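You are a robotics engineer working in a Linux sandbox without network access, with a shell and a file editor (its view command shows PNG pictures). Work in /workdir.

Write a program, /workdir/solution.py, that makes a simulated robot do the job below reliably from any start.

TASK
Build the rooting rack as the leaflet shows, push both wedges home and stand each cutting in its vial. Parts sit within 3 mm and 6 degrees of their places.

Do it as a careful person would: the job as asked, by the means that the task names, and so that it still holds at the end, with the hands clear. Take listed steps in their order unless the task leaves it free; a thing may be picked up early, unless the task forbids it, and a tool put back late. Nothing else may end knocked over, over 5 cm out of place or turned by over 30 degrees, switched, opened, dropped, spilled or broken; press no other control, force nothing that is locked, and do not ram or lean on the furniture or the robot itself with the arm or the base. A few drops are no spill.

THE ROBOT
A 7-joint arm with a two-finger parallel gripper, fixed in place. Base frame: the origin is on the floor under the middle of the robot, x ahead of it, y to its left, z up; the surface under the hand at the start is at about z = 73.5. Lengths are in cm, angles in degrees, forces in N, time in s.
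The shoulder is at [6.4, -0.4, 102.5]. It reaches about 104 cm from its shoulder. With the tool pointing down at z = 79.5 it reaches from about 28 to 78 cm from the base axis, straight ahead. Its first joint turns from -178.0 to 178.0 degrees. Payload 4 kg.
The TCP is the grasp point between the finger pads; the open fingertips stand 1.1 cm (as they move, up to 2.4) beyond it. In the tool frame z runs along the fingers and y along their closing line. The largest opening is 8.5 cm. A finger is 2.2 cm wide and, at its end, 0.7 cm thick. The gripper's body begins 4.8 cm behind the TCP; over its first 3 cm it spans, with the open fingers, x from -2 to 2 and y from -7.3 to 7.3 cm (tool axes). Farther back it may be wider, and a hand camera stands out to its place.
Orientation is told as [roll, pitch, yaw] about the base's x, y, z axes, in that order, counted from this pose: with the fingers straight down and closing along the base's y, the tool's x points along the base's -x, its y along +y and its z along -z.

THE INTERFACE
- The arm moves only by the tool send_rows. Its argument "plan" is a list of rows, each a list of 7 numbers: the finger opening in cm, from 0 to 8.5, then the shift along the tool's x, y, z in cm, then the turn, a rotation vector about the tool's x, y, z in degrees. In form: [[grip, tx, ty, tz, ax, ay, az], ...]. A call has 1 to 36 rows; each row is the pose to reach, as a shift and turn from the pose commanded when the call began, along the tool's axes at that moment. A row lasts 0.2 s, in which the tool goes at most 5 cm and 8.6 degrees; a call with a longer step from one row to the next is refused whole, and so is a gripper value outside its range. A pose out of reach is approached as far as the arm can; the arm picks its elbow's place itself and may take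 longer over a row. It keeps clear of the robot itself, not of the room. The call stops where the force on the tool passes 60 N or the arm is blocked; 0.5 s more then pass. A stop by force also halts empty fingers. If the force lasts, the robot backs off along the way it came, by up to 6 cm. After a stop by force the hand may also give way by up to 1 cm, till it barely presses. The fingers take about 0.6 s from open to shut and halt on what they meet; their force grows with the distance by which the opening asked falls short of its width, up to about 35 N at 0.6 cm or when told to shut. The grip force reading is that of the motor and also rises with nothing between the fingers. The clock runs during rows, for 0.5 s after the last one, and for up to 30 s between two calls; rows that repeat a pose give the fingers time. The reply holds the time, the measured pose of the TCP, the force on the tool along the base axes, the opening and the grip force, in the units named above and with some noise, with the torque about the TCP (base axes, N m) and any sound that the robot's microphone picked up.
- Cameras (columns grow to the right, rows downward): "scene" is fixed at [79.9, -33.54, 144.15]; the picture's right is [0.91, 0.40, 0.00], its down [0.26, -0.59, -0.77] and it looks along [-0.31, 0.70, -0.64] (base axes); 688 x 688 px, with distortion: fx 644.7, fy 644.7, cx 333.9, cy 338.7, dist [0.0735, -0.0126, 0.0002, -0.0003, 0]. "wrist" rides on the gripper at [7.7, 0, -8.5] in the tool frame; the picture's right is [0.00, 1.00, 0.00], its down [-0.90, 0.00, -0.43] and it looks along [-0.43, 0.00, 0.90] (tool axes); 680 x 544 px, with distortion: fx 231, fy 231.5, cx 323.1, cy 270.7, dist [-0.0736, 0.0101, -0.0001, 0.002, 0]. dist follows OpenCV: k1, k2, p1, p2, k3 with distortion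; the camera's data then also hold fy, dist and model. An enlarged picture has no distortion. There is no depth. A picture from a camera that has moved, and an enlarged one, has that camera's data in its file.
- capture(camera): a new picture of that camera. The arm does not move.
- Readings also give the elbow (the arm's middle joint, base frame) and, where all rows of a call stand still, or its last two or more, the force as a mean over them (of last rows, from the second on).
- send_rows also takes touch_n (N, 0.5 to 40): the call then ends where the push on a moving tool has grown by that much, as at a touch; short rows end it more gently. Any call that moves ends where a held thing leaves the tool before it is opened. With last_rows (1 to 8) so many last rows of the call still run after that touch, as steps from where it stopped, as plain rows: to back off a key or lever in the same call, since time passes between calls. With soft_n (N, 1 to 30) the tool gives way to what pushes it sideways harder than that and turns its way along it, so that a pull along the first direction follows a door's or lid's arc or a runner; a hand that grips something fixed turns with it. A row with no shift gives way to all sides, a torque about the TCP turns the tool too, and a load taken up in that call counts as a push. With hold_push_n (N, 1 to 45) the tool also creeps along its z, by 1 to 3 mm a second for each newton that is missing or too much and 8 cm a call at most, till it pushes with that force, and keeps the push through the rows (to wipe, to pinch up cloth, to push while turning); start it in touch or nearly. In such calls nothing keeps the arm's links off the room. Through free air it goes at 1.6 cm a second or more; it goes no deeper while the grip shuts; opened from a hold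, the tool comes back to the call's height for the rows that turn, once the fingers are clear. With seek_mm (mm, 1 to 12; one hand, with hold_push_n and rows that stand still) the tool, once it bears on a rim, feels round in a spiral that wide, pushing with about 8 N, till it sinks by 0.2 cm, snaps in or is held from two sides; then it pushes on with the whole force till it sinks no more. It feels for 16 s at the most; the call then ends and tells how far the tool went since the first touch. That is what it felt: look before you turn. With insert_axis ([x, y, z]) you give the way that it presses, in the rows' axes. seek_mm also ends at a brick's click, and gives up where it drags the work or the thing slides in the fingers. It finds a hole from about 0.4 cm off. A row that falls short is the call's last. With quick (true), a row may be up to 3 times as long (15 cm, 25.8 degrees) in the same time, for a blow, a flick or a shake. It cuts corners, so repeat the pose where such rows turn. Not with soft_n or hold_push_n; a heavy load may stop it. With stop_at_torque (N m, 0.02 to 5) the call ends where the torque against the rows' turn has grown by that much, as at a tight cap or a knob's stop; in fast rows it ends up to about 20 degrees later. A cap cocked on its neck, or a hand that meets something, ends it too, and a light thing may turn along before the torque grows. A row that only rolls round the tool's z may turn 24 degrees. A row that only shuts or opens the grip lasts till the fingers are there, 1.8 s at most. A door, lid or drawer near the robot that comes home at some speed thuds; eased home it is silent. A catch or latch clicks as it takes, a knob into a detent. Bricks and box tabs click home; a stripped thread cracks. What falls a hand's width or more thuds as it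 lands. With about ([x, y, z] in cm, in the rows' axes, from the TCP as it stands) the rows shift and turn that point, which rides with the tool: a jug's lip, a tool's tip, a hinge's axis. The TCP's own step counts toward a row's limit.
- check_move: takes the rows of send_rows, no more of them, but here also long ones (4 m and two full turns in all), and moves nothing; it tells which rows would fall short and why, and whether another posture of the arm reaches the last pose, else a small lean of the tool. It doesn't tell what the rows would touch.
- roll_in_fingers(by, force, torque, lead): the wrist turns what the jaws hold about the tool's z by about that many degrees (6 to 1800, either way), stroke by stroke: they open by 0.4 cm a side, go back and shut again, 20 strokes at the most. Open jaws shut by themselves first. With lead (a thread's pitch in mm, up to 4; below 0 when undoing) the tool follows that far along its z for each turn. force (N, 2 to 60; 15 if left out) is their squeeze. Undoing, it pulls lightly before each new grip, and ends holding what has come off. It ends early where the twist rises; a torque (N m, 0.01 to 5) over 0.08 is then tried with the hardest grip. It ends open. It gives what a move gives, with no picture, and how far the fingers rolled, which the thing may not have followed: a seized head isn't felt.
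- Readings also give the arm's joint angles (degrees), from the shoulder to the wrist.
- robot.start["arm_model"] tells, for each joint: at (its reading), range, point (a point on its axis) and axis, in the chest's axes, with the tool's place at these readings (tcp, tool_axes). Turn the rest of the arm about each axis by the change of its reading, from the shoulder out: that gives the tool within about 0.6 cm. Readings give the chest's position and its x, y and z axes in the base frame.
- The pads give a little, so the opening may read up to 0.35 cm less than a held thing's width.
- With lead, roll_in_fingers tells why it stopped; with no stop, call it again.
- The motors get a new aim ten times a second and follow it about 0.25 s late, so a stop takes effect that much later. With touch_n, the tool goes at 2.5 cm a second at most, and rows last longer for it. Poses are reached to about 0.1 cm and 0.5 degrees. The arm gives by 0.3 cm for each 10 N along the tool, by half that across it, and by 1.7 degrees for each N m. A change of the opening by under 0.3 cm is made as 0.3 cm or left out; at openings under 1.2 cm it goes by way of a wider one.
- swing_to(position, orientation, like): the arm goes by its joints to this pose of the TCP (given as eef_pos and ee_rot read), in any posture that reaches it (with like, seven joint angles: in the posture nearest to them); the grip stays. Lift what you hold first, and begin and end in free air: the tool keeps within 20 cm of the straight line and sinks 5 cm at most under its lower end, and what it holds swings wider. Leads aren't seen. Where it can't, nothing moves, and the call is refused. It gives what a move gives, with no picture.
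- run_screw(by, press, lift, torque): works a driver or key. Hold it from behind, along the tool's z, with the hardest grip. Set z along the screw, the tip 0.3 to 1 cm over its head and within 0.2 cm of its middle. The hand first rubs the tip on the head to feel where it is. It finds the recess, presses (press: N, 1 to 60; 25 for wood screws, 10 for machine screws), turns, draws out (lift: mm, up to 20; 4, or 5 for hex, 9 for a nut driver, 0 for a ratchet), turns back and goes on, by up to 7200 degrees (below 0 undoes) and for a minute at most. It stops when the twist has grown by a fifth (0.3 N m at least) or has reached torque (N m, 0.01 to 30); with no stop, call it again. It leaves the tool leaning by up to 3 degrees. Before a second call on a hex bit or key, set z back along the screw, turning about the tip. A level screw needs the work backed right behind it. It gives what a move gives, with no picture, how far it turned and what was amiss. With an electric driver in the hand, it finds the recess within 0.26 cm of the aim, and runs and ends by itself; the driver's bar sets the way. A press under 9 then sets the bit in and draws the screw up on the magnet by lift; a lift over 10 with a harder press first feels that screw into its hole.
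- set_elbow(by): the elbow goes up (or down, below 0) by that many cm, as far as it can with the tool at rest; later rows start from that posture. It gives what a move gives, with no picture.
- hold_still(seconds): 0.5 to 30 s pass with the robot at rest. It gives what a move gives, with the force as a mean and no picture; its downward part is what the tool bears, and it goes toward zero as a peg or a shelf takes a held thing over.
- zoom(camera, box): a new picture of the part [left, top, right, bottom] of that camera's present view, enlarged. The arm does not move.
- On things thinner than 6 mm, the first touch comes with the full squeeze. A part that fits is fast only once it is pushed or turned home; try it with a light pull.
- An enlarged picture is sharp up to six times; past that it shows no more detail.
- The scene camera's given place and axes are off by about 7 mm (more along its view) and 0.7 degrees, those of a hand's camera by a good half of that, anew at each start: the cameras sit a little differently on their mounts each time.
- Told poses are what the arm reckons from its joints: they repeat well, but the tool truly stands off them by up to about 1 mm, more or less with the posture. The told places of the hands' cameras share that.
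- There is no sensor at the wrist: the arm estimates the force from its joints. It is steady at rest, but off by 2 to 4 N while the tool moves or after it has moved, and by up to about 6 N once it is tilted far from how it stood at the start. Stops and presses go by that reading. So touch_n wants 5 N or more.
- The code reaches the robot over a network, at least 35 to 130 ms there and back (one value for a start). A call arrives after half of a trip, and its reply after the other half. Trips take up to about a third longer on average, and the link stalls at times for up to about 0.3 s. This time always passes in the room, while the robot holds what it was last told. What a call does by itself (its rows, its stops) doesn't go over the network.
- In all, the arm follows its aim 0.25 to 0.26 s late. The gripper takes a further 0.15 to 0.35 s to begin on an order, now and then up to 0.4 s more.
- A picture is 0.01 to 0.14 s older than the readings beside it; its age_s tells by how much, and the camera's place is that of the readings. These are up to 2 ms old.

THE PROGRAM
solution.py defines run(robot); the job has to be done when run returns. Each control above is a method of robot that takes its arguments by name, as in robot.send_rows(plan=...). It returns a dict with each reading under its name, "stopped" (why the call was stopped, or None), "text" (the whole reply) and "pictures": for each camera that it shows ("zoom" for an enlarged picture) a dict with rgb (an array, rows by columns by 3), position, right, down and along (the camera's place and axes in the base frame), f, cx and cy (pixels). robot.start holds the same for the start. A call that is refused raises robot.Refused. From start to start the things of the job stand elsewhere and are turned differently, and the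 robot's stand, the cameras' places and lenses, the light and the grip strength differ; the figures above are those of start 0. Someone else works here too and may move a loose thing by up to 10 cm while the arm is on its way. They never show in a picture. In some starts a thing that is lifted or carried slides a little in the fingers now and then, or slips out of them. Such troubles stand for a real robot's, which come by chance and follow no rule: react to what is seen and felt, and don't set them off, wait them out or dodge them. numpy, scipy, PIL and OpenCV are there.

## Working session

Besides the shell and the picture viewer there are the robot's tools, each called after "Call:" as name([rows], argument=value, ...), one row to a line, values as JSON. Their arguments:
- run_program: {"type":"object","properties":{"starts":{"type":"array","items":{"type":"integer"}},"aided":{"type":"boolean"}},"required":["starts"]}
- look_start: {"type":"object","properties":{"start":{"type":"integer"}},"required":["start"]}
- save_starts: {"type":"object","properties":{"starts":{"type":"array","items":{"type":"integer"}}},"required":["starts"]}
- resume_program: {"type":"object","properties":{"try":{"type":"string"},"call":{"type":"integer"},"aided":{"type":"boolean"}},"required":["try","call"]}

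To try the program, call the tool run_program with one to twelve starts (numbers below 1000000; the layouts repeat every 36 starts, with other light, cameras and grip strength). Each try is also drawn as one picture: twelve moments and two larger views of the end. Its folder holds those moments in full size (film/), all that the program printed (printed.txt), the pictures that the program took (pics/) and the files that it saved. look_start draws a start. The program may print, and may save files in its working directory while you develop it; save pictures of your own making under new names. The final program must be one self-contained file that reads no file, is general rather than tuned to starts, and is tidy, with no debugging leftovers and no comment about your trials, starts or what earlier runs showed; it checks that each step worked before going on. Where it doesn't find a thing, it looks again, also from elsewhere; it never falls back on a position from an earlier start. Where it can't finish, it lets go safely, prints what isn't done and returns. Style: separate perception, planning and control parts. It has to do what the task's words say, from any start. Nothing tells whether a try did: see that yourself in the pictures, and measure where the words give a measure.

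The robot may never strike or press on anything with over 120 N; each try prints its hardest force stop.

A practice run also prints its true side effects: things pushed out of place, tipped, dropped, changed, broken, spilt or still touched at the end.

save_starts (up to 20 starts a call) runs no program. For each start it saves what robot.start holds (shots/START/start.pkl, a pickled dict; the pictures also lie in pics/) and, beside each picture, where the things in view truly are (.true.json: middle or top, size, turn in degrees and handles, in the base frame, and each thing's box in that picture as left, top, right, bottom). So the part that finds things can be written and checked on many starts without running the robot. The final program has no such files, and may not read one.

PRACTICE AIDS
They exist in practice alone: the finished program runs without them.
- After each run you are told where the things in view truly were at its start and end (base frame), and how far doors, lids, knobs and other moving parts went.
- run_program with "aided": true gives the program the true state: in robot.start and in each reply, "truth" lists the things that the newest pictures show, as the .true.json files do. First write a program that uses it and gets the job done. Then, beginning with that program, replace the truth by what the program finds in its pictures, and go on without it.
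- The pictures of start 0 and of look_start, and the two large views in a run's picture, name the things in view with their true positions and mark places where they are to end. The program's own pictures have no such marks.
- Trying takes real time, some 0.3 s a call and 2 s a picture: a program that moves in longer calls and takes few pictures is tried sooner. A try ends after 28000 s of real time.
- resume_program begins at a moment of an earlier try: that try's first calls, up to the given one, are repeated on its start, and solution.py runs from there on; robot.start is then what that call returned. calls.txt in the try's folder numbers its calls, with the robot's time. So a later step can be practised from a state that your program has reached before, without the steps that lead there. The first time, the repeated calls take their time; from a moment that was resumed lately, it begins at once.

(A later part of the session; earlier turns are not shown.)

Call:
run_program(starts=[2889,2917,2955,3000,3042,3080,3117,3154,3193,3228])

```text
start 2889: the program ran to its end; ended at 1127 s after 810 calls; force stops 0; side effects: none; picture: runs/073_start2889/film.png
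truly, at the start (base frame, cm): side cheek middle [59.6, 21.0, 79.6], turned -90.0 degrees; locking wedge middle [47.2, 5.2, 75.4], turned 37.0 degrees; side cheek middle [59.7, -24.0, 79.6], turned -90.0 degrees; locking wedge middle [39.9, -36.4, 75.4], turned -162.0 degrees; top rail middle [40.7, -1.5, 76.1], turned -90.0 degrees; rooting vial middle [42.3, 37.9, 79.9], turned 75.0 degrees; tradescantia cutting middle [54.9, -38.2, 75.8], turned 158.0 degrees; rooting vial middle [74.4, 26.2, 74.9], turned -88.0 degrees; pothos cutting middle [48.2, -3.7, 75.8], turned 3.0 degrees; rooting vial middle [47.8, 24.4, 79.9], turned 89.0 degrees; coleus cutting middle [51.7, -29.2, 75.8], turned 123.0 degrees; rooting vial middle [66.5, 10.3, 79.9], turned 4.0 degrees; philodendron cutting middle [45.5, -41.4, 75.8], turned -95.0 degrees; slate sign middle [60.6, 32.0, 76.8], turned -90.0 degrees
truly, at the end (base frame, cm): side cheek middle [58.2, 12.3, 80.2], turned -90.0 degrees; locking wedge middle [58.2, 12.6, 84.4], turned -90.0 degrees; side cheek middle [58.2, -15.3, 80.2], turned -90.0 degrees; locking wedge middle [58.1, -15.5, 84.4], turned 90.0 degrees; top rail middle [58.2, -1.5, 82.9], turned -90.0 degrees; rooting vial middle [58.2, -4.7, 80.7], turned 75.0 degrees; tradescantia cutting middle [58.3, 8.1, 87.8], turned -171.0 degrees; rooting vial middle [58.2, -11.1, 80.7], turned 150.0 degrees; pothos cutting middle [58.2, 1.7, 87.7], turned 136.0 degrees; rooting vial middle [58.2, 1.7, 80.7], turned 89.0 degrees; coleus cutting middle [58.2, -4.8, 87.7], turned 174.0 degrees; rooting vial middle [58.3, 8.1, 80.7], turned -13.0 degrees; philodendron cutting middle [58.2, -11.1, 87.8], turned 136.0 degrees; slate sign middle [54.7, -1.5, 77.2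], turned -90.0 degrees; work board middle [50.9, -1.5, 76.6], turned -90.0 degrees; rooting rack base middle [58.2, -1.5, 75.4], turned -90.0 degrees
right cheek: the cheek has slid in the fingers
vial 3: the vial lies otherwise than it seemed
Not done: nothing
calls 810 real 1886 t 1127.1

start 2917: the program ran to its end; ended at 1128 s after 762 calls; force stops 0; side effects: none; picture: runs/073_start2917/film.png
truly, at the start (base frame, cm): side cheek middle [54.6, 6.0, 79.6], turned -90.0 degrees; locking wedge middle [51.6, 18.6, 75.4], turned -178.0 degrees; side cheek middle [54.7, -39.0, 79.6], turned -90.0 degrees; locking wedge middle [56.2, -42.7, 75.4], turned -164.0 degrees; top rail middle [35.7, -16.5, 76.1], turned -90.0 degrees; rooting vial middle [31.1, 11.1, 79.9], turned -141.0 degrees; tradescantia cutting middle [34.7, -45.6, 75.7], turned 115.0 degrees; rooting vial middle [45.4, 23.7, 79.9], turned 136.0 degrees; pothos cutting middle [39.1, -58.0, 75.7], turned 22.0 degrees; rooting vial middle [69.1, 13.8, 74.9], turned 89.0 degrees; coleus cutting middle [46.9, -55.7, 75.8], turned -86.0 degrees; rooting vial middle [42.4, -17.2, 79.9], turned -109.0 degrees; philodendron cutting middle [50.2, -48.3, 75.8], turned -1.0 degrees; slate sign middle [55.6, 17.0, 76.8], turned -90.0 degrees; rooting rack base middle [53.2, -16.5, 75.4], turned -90.0 degrees; work board middle [45.9, -16.5, 76.6], turned -90.0 degrees
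truly, at the end (base frame, cm): side cheek middle [53.2, -2.7, 80.2], turned -90.0 degrees; locking wedge middle [53.2, -2.5, 84.4], turned -90.0 degrees; side cheek middle [53.2, -30.3, 80.2], turned -90.0 degrees; locking wedge middle [53.3, -30.5, 84.4], turned 90.0 degrees; top rail middle [53.2, -16.5, 82.9], turned -90.0 degrees; rooting vial middle [53.3, -13.3, 80.7], turned -141.0 degrees; tradescantia cutting middle [53.3, -6.9, 87.8], turned -159.0 degrees; rooting vial middle [53.2, -19.7, 80.7], turned 136.0 degrees; pothos cutting middle [53.3, -13.3, 87.7], turned 151.0 degrees; rooting vial middle [53.2, -26.1, 80.7], turned -63.0 degrees; coleus cutting middle [53.2, -19.8, 87.7], turned 124.0 degrees; rooting vial middle [53.3, -6.9, 80.7], turned -78.0 degrees; philodendron cutting middle [53.3, -26.1, 87.8], turned 114.0 degrees; slate sign middle [49.7, -16.4, 77.2], turned -90.0 degrees; work board middle [45.9, -16.5, 76.6], turned -90.0 degrees; rooting rack base middle [53.2, -16.5, 75.4], turned -90.0 degrees
vial 3: the vial lies otherwise than it seemed
Not done: nothing
calls 762 real 1896 t 1128.0

start 2955: the program ran to its end; ended at 1304 s after 881 calls; force stops 0; side effects: none; picture: runs/073_start2955/film.png
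truly, at the start (base frame, cm): side cheek middle [41.5, 50.0, 79.6], turned -45.0 degrees; locking wedge middle [15.0, 45.2, 75.4], turned -64.0 degrees; side cheek middle [73.3, 18.1, 79.6], turned -45.0 degrees; locking wedge middle [77.9, -4.7, 75.4], turned -102.0 degrees; top rail middle [43.9, 20.6, 76.1], turned -45.0 degrees; rooting vial middle [31.1, 56.1, 79.9], turned -48.0 degrees; tradescantia cutting middle [59.3, -0.1, 75.8], turned -142.0 degrees; rooting vial middle [55.2, 45.0, 79.9], turned 7.0 degrees; pothos cutting middle [77.8, 9.2, 75.8], turned 86.0 degrees; rooting vial middle [38.5, 35.7, 79.9], turned 91.0 degrees; coleus cutting middle [56.7, 20.2, 75.8], turned 33.0 degrees; rooting vial middle [61.7, 39.0, 79.9], turned -46.0 degrees; philodendron cutting middle [69.0, -7.4, 75.8], turned 42.0 degrees; slate sign middle [34.4, 58.4, 76.8], turned -45.0 degrees
truly, at the end (base frame, cm): side cheek middle [46.4, 42.7, 80.2], turned -45.0 degrees; locking wedge middle [66.1, 23.2, 84.4], turned 135.0 degrees; side cheek middle [66.0, 23.3, 80.2], turned -45.0 degrees; locking wedge middle [46.3, 42.9, 84.4], turned -45.0 degrees; top rail middle [56.2, 33.0, 82.9], turned -45.0 degrees; rooting vial middle [63.0, 26.3, 80.7], turned -123.0 degrees; tradescantia cutting middle [49.5, 39.8, 87.8], turned -141.0 degrees; rooting vial middle [49.4, 39.7, 80.7], turned -8.0 degrees; pothos cutting middle [54.0, 35.3, 87.7], turned 166.0 degrees; rooting vial middle [58.4, 30.8, 80.7], turned 46.0 degrees; coleus cutting middle [58.5, 30.8, 87.7], turned 154.0 degrees; rooting vial middle [53.9, 35.3, 80.7], turned -16.0 degrees; philodendron cutting middle [63.1, 26.2, 87.8], turned 137.0 degrees; slate sign middle [53.8, 30.5, 77.2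], turned -45.0 degrees; work board middle [51.2, 27.9, 76.6], turned -45.0 degrees; rooting rack base middle [56.2, 33.0, 75.4], turned -45.0 degrees
left wedge: the wedge has slid in the fingers
left wedge: the wedge does not sit in its place
right wedge: no room for the fingers at the wedge
vial 1: something close by is not where it was
vial 2: the vial does not sit in its place
Not done: nothing
calls 880 real 2055 t 1303.8

start 3000: the program ran to its end; ended at 1089 s after 784 calls; force stops 0; side effects: none; picture: runs/073_start3000/film.png
truly, at the start (base frame, cm): side cheek middle [34.4, 64.1, 79.6], turned -45.0 degrees; locking wedge middle [22.9, 57.4, 75.4], turned 108.0 degrees; side cheek middle [66.2, 32.3, 79.6], turned -45.0 degrees; locking wedge middle [60.4, 29.5, 75.4], turned 79.0 degrees; top rail middle [36.9, 34.8, 76.1], turned -45.0 degrees; rooting vial middle [25.6, 52.3, 79.9], turned 51.0 degrees; tradescantia cutting middle [64.0, 7.7, 75.8], turned -39.0 degrees; rooting vial middle [17.4, 68.4, 79.9], turned 109.0 degrees; pothos cutting middle [59.6, 16.7, 75.8], turned 143.0 degrees; rooting vial middle [39.3, 67.9, 79.9], turned -133.0 degrees; coleus cutting middle [67.9, 26.0, 75.8], turned 82.0 degrees; rooting vial middle [26.9, 66.8, 79.9], turned -70.0 degrees; philodendron cutting middle [74.0, 18.9, 75.8], turned -135.0 degrees; slate sign middle [27.3, 72.6, 76.8], turned -45.0 degrees
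truly, at the end (base frame, cm): side cheek middle [39.5, 56.8, 80.2], turned -45.0 degrees; locking wedge middle [39.3, 57.0, 84.4], turned -45.0 degrees; side cheek middle [59.1, 37.4, 80.2], turned -45.0 degrees; locking wedge middle [59.2, 37.3, 84.4], turned 136.0 degrees; top rail middle [49.3, 47.1, 82.9], turned -45.0 degrees; rooting vial middle [47.0, 49.4, 80.7], turned 51.0 degrees; tradescantia cutting middle [42.5, 53.9, 87.8], turned 129.0 degrees; rooting vial middle [51.6, 44.8, 80.7], turned 50.0 degrees; pothos cutting middle [47.1, 49.4, 87.7], turned -149.0 degrees; rooting vial middle [42.5, 53.9, 80.7], turned -132.0 degrees; coleus cutting middle [51.6, 44.8, 87.7], turned 169.0 degrees; rooting vial middle [56.1, 40.3, 80.7], turned -159.0 degrees; philodendron cutting middle [56.1, 40.4, 87.8], turned -163.0 degrees; slate sign middle [46.8, 44.6, 77.2], turned -45.0 degrees; work board middle [44.1, 42.0, 76.6], turned -45.0 degrees; rooting rack base middle [49.3, 47.1, 75.4], turned -45.0 degrees
left wedge: it has worked loose
vial 3: the vial is not where it was
vial 4: the vial is not where it was
red cutting: no room for the fingers at the red cutting
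Not done: nothing
calls 784 real 1735 t 1089.2

start 3042: the program ran to its end; ended at 1025 s after 779 calls; force stops 0; side effects: none; picture: runs/073_start3042/film.png
truly, at the start (base frame, cm): side cheek middle [34.4, 50.0, 79.6], turned -45.0 degrees; locking wedge middle [39.2, 28.1, 75.4], turned -168.0 degrees; side cheek middle [66.2, 18.1, 79.6], turned -45.0 degrees; locking wedge middle [72.4, 0.7, 75.4], turned -4.0 degrees; top rail middle [36.9, 20.6, 76.1], turned -45.0 degrees; rooting vial middle [6.4, 44.0, 79.9], turned -117.0 degrees; tradescantia cutting middle [54.4, -3.2, 75.6], turned -48.0 degrees; rooting vial middle [44.5, 25.5, 79.9], turned 49.0 degrees; pothos cutting middle [49.9, 2.8, 75.8], turned 47.0 degrees; rooting vial middle [17.9, 35.6, 79.9], turned -155.0 degrees; coleus cutting middle [64.6, 9.4, 75.8], turned 179.0 degrees; rooting vial middle [21.8, 58.5, 79.9], turned 70.0 degrees; philodendron cutting middle [71.5, 11.4, 75.8], turned -140.0 degrees; slate sign middle [27.3, 58.4, 76.8], turned -45.0 degrees; work board middle [44.1, 27.9, 76.6], turned -45.0 degrees; rooting rack base middle [49.3, 33.0, 75.4], turned -45.0 degrees
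truly, at the end (base frame, cm): side cheek middle [39.5, 42.8, 80.2], turned -45.0 degrees; locking wedge middle [39.3, 43.0, 84.4], turned -45.0 degrees; side cheek middle [59.1, 23.4, 80.2], turned -45.0 degrees; locking wedge middle [59.3, 23.3, 84.4], turned 136.0 degrees; top rail middle [49.3, 33.1, 82.9], turned -45.0 degrees; rooting vial middle [56.1, 26.4, 80.7], turned -131.0 degrees; tradescantia cutting middle [42.5, 39.9, 87.8], turned 80.0 degrees; rooting vial middle [47.1, 35.4, 80.7], turned 49.0 degrees; pothos cutting middle [47.1, 35.4, 87.7], turned -179.0 degrees; rooting vial middle [42.5, 40.0, 80.7], turned -152.0 degrees; coleus cutting middle [51.6, 31.0, 87.7], turned -138.0 degrees; rooting vial middle [51.6, 30.9, 80.7], turned 69.0 degrees; philodendron cutting middle [56.1, 26.4, 87.8], turned -161.0 degrees; slate sign middle [46.9, 30.7, 77.2], turned -45.0 degrees; work board middle [44.3, 28.0, 76.6], turned -45.0 degrees; rooting rack base middle [49.3, 33.1, 75.4], turned -45.0 degrees
red cutting: the yellow cutting lies otherwise than it seemed
Not done: nothing
calls 779 real 1660 t 1024.8

start 3080: the program ran to its end; ended at 992 s after 759 calls; force stops 0; side effects: none; picture: runs/073_start3080/film.png
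truly, at the start (base frame, cm): side cheek middle [41.5, 57.0, 79.6], turned -45.0 degrees; locking wedge middle [20.9, 45.2, 75.4], turned -45.0 degrees; side cheek middle [73.3, 25.2, 79.6], turned -45.0 degrees; locking wedge middle [74.0, 0.8, 75.4], turned -14.0 degrees; top rail middle [43.9, 27.7, 76.1], turned -45.0 degrees; rooting vial middle [17.2, 50.3, 79.9], turned -103.0 degrees; tradescantia cutting middle [76.4, 14.3, 75.8], turned 34.0 degrees; rooting vial middle [31.2, 49.4, 79.9], turned -39.0 degrees; pothos cutting middle [65.2, 3.0, 75.8], turned 38.0 degrees; rooting vial middle [20.3, 55.4, 79.9], turned -118.0 degrees; coleus cutting middle [57.7, 24.1, 75.8], turned -128.0 degrees; rooting vial middle [24.6, 67.5, 79.9], turned 143.0 degrees; philodendron cutting middle [80.4, 24.3, 75.8], turned -170.0 degrees; slate sign middle [34.4, 65.5, 76.8], turned -45.0 degrees; work board middle [51.2, 34.9, 76.6], turned -45.0 degrees; rooting rack base middle [56.3, 40.1, 75.4], turned -45.0 degrees
truly, at the end (base frame, cm): side cheek middle [46.6, 49.8, 80.2], turned -45.0 degrees; locking wedge middle [46.4, 49.9, 84.4], turned -45.0 degrees; side cheek middle [66.1, 30.3, 80.2], turned -45.0 degrees; locking wedge middle [66.3, 30.2, 84.4], turned 135.0 degrees; top rail middle [56.3, 40.1, 82.9], turned -45.0 degrees; rooting vial middle [58.6, 37.9, 80.7], turned -177.0 degrees; tradescantia cutting middle [49.5, 46.7, 87.8], turned 69.0 degrees; rooting vial middle [49.5, 46.8, 80.7], turned -40.0 degrees; pothos cutting middle [54.2, 42.4, 87.7], turned 151.0 degrees; rooting vial middle [54.1, 42.4, 80.7], turned -178.0 degrees; coleus cutting middle [58.7, 37.9, 87.7], turned 154.0 degrees; rooting vial middle [63.1, 33.3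, 80.7], turned 68.0 degrees; philodendron cutting middle [63.2, 33.3, 87.8], turned 136.0 degrees; slate sign middle [53.9, 37.6, 77.2], turned -45.0 degrees; work board middle [51.2, 34.9, 76.6], turned -45.0 degrees; rooting rack base middle [56.3, 40.1, 75.4], turned -45.0 degrees
left wedge: something close by is not where it was
Not done: nothing
calls 759 real 1685 t 992.3

start 3117: the program ran to its end; ended at 1135 s after 799 calls; force stops 0; side effects: none; picture: runs/073_start3117/film.png
truly, at the start (base frame, cm): side cheek middle [27.3, 57.0, 79.6], turned -45.0 degrees; locking wedge middle [12.6, 53.0, 75.4], turned -153.0 degrees; side cheek middle [59.1, 25.2, 79.6], turned -45.0 degrees; locking wedge middle [33.4, 37.3, 75.4], turned 88.0 degrees; top rail middle [29.8, 27.7, 76.1], turned -45.0 degrees; rooting vial middle [39.3, 29.0, 79.9], turned -20.0 degrees; tradescantia cutting middle [62.8, 9.6, 75.8], turned 136.0 degrees; rooting vial middle [31.0, 73.3, 74.9], turned 134.0 degrees; pothos cutting middle [53.6, 0.1, 75.8], turned -33.0 degrees; rooting vial middle [25.2, 51.1, 79.9], turned 141.0 degrees; coleus cutting middle [45.4, 18.7, 75.8], turned -20.0 degrees; rooting vial middle [17.3, 62.1, 79.9], turned -7.0 degrees; philodendron cutting middle [62.0, 1.1, 75.8], turned 146.0 degrees; slate sign middle [20.3, 65.5, 76.8], turned -45.0 degrees; work board middle [37.1, 34.9, 76.6], turned -45.0 degrees; rooting rack base middle [42.2, 40.1, 75.4], turned -45.0 degrees
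truly, at the end (base frame, cm): side cheek middle [32.5, 49.8, 80.2], turned -45.0 degrees; locking wedge middle [52.1, 30.2, 84.4], turned 135.0 degrees; side cheek middle [52.0, 30.3, 80.2], turned -45.0 degrees; locking wedge middle [32.3, 50.0, 84.4], turned -45.0 degrees; top rail middle [42.2, 40.1, 82.9], turned -45.0 degrees; rooting vial middle [40.0, 42.4, 80.7], turned 9.0 degrees; tradescantia cutting middle [35.4, 46.9, 87.8], turned -126.0 degrees; rooting vial middle [49.0, 33.3, 80.7], turned 37.0 degrees; pothos cutting middle [40.0, 42.3, 87.7], turned -152.0 degrees; rooting vial middle [35.4, 46.9, 80.7], turned 140.0 degrees; coleus cutting middle [44.4, 37.8, 87.7], turned 40.0 degrees; rooting vial middle [44.5, 37.8, 80.7], turned -97.0 degrees; philodendron cutting middle [49.1, 33.3, 87.8], turned -149.0 degrees; slate sign middle [39.7, 37.6, 77.2], turned -45.0 degrees; work board middle [37.1, 34.9, 76.6], turned -45.0 degrees; rooting rack base middle [42.2, 40.1, 75.4], turned -45.0 degrees
vial 3: the vial lies otherwise than it seemed
left wedge: it has worked loose
Not done: nothing
calls 798 real 1899 t 1135.1

start 3154: the program ran to its end; ended at 1061 s after 756 calls; force stops 0; side effects: none; picture: runs/073_start3154/film.png
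truly, at the start (base frame, cm): side cheek middle [34.4, 64.1, 79.6], turned -45.0 degrees; locking wedge middle [30.9, 60.3, 75.4], turned -48.0 degrees; side cheek middle [66.2, 32.3, 79.6], turned -45.0 degrees; locking wedge middle [41.8, 21.6, 75.4], turned 121.0 degrees; top rail middle [36.9, 34.8, 76.1], turned -45.0 degrees; rooting vial middle [10.0, 59.0, 79.9], turned -46.0 degrees; tradescantia cutting middle [71.4, 29.8, 75.8], turned -50.0 degrees; rooting vial middle [12.2, 64.9, 79.9], turned -58.0 degrees; pothos cutting middle [74.2, 21.2, 75.8], turned 153.0 degrees; rooting vial middle [31.9, 73.3, 79.9], turned -125.0 degrees; coleus cutting middle [45.2, 38.1, 75.8], turned 77.0 degrees; rooting vial middle [23.9, 69.2, 79.9], turned -128.0 degrees; philodendron cutting middle [67.0, 7.3, 75.8], turned -103.0 degrees; slate sign middle [27.3, 72.6, 76.8], turned -45.0 degrees; work board middle [44.1, 42.0, 76.6], turned -45.0 degrees; rooting rack base middle [49.2, 47.1, 75.4], turned -45.0 degrees
truly, at the end (base frame, cm): side cheek middle [39.5, 56.9, 80.2], turned -45.0 degrees; locking wedge middle [59.2, 37.2, 84.4], turned 135.0 degrees; side cheek middle [59.0, 37.4, 80.2], turned -45.0 degrees; locking wedge middle [39.3, 57.1, 84.4], turned -45.0 degrees; top rail middle [49.2, 47.1, 82.9], turned -45.0 degrees; rooting vial middle [56.0, 40.3, 80.7], turned -92.0 degrees; tradescantia cutting middle [42.5, 53.9, 87.8], turned 174.0 degrees; rooting vial middle [46.9, 49.4, 80.7], turned -87.0 degrees; pothos cutting middle [47.0, 49.4, 87.7], turned 166.0 degrees; rooting vial middle [51.5, 44.8, 80.7], turned -156.0 degrees; coleus cutting middle [51.6, 44.8, 87.7], turned 153.0 degrees; rooting vial middle [42.5, 54.0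, 80.7], turned -143.0 degrees; philodendron cutting middle [56.1, 40.3, 87.8], turned -164.0 degrees; slate sign middle [46.8, 44.7, 77.2], turned -45.0 degrees; work board middle [44.1, 42.0, 76.6], turned -45.0 degrees; rooting rack base middle [49.3, 47.1, 75.4], turned -45.0 degrees
yellow cutting: the yellow cutting was not gripped
Not done: nothing
calls 756 real 1719 t 1061.4

start 3193: the program ran to its end; ended at 895 s after 694 calls; force stops 0; side effects: none; picture: runs/073_start3193/film.png
truly, at the start (base frame, cm): side cheek middle [57.0, -34.4, 79.6], turned -135.0 degrees; locking wedge middle [64.3, -18.4, 75.4], turned 35.0 degrees; side cheek middle [25.2, -66.2, 79.6], turned -135.0 degrees; locking wedge middle [52.6, -48.8, 75.4], turned -164.0 degrees; top rail middle [27.7, -36.9, 76.1], turned -135.0 degrees; rooting vial middle [38.0, -38.0, 79.9], turned -111.0 degrees; tradescantia cutting middle [14.2, -70.5, 75.8], turned -91.0 degrees; rooting vial middle [44.5, -14.6, 79.9], turned -133.0 degrees; pothos cutting middle [-2.7, -63.5, 75.8], turned 83.0 degrees; rooting vial middle [32.8, -40.7, 79.9], turned 59.0 degrees; coleus cutting middle [22.9, -72.2, 75.8], turned -163.0 degrees; rooting vial middle [57.6, -27.2, 79.9], turned -118.0 degrees; philodendron cutting middle [17.4, -56.0, 75.8], turned 125.0 degrees; slate sign middle [65.5, -27.3, 76.8], turned -135.0 degrees; work board middle [34.9, -44.1, 76.6], turned -135.0 degrees; rooting rack base middle [40.0, -49.3, 75.4], turned -135.0 degrees
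truly, at the end (base frame, cm): side cheek middle [49.8, -39.5, 80.2], turned -135.0 degrees; locking wedge middle [30.1, -59.1, 84.4], turned 45.0 degrees; side cheek middle [30.3, -59.0, 80.2], turned -135.0 degrees; locking wedge middle [50.0, -39.3, 84.4], turned -135.0 degrees; top rail middle [40.0, -49.3, 82.9], turned -135.0 degrees; rooting vial middle [46.9, -42.5, 80.7], turned -126.0 degrees; tradescantia cutting middle [46.8, -42.4, 87.8], turned -39.0 degrees; rooting vial middle [33.3, -56.1, 80.7], turned 137.0 degrees; pothos cutting middle [42.3, -47.0, 87.7], turned 121.0 degrees; rooting vial middle [42.4, -47.0, 80.7], turned 29.0 degrees; coleus cutting middle [37.8, -51.5, 87.7], turned 110.0 degrees; rooting vial middle [37.8, -51.5, 80.7], turned -178.0 degrees; philodendron cutting middle [33.2, -56.1, 87.8], turned 106.0 degrees; slate sign middle [37.6, -46.8, 77.2], turned -135.0 degrees; work board middle [34.9, -44.1, 76.6], turned -135.0 degrees; rooting rack base middle [40.1, -49.3, 75.4], turned -135.0 degrees
Not done: nothing
calls 694 real 1595 t 895.3

start 3228: the program ran to its end; ended at 1108 s after 773 calls; force stops 0; side effects: none; picture: runs/073_start3228/film.png
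truly, at the start (base frame, cm): side cheek middle [34.4, 50.0, 79.6], turned -45.0 degrees; locking wedge middle [17.1, 55.5, 75.4], turned 12.0 degrees; side cheek middle [66.2, 18.1, 79.6], turned -45.0 degrees; locking wedge middle [30.9, 36.4, 75.4], turned -143.0 degrees; top rail middle [36.9, 20.6, 76.1], turned -45.0 degrees; rooting vial middle [12.5, 50.6, 79.9], turned 36.0 degrees; tradescantia cutting middle [52.8, 0.8, 75.8], turned 58.0 degrees; rooting vial middle [26.7, 51.2, 79.9], turned -111.0 degrees; pothos cutting middle [71.8, 9.9, 75.8], turned 68.0 degrees; rooting vial middle [35.1, 68.8, 74.9], turned -44.0 degrees; coleus cutting middle [56.9, 13.3, 75.9], turned 180.0 degrees; rooting vial middle [43.1, 26.1, 79.9], turned 174.0 degrees; philodendron cutting middle [62.1, -4.1, 75.8], turned 111.0 degrees; slate sign middle [27.3, 58.4, 76.8], turned -45.0 degrees; work board middle [44.1, 27.9, 76.6], turned -45.0 degrees; rooting rack base middle [49.3, 33.0, 75.4], turned -45.0 degrees
truly, at the end (base frame, cm): side cheek middle [39.5, 42.8, 80.2], turned -45.0 degrees; locking wedge middle [59.2, 23.2, 84.4], turned 135.0 degrees; side cheek middle [59.0, 23.3, 80.2], turned -45.0 degrees; locking wedge middle [39.3, 43.0, 84.4], turned -45.0 degrees; top rail middle [49.3, 33.0, 82.9], turned -45.0 degrees; rooting vial middle [51.6, 30.8, 80.7], turned 36.0 degrees; tradescantia cutting middle [42.5, 39.7, 87.8], turned 69.0 degrees; rooting vial middle [47.1, 35.3, 80.7], turned -111.0 degrees; pothos cutting middle [47.1, 35.3, 87.7], turned -179.0 degrees; rooting vial middle [56.1, 26.2, 80.7], turned 27.0 degrees; coleus cutting middle [51.6, 30.8, 87.7], turned -161.0 degrees; rooting vial middle [42.5, 39.8, 80.7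], turned 174.0 degrees; philodendron cutting middle [56.2, 26.2, 87.8], turned -164.0 degrees; slate sign middle [46.8, 30.5, 77.2], turned -45.0 degrees; work board middle [44.1, 27.9, 76.6], turned -45.0 degrees; rooting rack base middle [49.3, 33.0, 75.4], turned -45.0 degrees
vial 3: the vial lies otherwise than it seemed
Not done: nothing
calls 773 real 1912 t 1108.0
```

```bash
cd /workdir; ls; ls runs | tail -15; wc -l src/*.py solution.py
```

```text
dev
exp
log.txt
pics
runs
shots
solution.py
src
src_054
src_055
src_056
src_061
src_065
src_066
src_068
src_072
start0
view
072_start2700
072_start2741
072_start2781
072_start2819
072_start2861
073_start2889
073_start2917
073_start2955
073_start3000
073_start3042
073_start3080
073_start3117
073_start3154
073_start3193
073_start3228
   232 src/00_geometry.py
   112 src/10_kit.py
   209 src/12_kinds.py
   172 src/20_fitting.py
    72 src/22_board.py
   303 src/24_finding.py
    54 src/26_leaflet.py
    83 src/30_kinematics.py
   102 src/32_paths.py
   346 src/34_transfers.py
   152 src/40_control.py
   237 src/50_scout.py
   359 src/60_job.py
  2544 solution.py
  4977 total
```

```bash
cd /workdir; for d in runs/073_*; do echo "== $d"; cat $d/printed.txt | tail -8; done; cat dev/build.sh
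```

```text
== runs/073_start2889
right cheek: the cheek has slid in the fingers
vial 3: the vial lies otherwise than it seemed
Not done: nothing
calls 810 real 1886 t 1127.1
== runs/073_start2917
vial 3: the vial lies otherwise than it seemed
Not done: nothing
calls 762 real 1896 t 1128.0
== runs/073_start2955
left wedge: the wedge has slid in the fingers
left wedge: the wedge does not sit in its place
right wedge: no room for the fingers at the wedge
vial 1: something close by is not where it was
vial 2: the vial does not sit in its place
Not done: nothing
calls 880 real 2055 t 1303.8
== runs/073_start3000
left wedge: it has worked loose
vial 3: the vial is not where it was
vial 4: the vial is not where it was
red cutting: no room for the fingers at the red cutting
Not done: nothing
calls 784 real 1735 t 1089.2
== runs/073_start3042
red cutting: the yellow cutting lies otherwise than it seemed
Not done: nothing
calls 779 real 1660 t 1024.8
== runs/073_start3080
left wedge: something close by is not where it was
Not done: nothing
calls 759 real 1685 t 992.3
== runs/073_start3117
vial 3: the vial lies otherwise than it seemed
left wedge: it has worked loose
Not done: nothing
calls 798 real 1899 t 1135.1
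== runs/073_start3154
yellow cutting: the yellow cutting was not gripped
Not done: nothing
calls 756 real 1719 t 1061.4
== runs/073_start3193
Not done: nothing
calls 694 real 1595 t 895.3
== runs/073_start3228
vial 3: the vial lies otherwise than it seemed
Not done: nothing
calls 773 real 1912 t 1108.0
#!/bin/bash
cd /workdir
cat src/*.py "$@" > solution.py
python3 -c "import ast;ast.parse(open('solution.py').read())"
```

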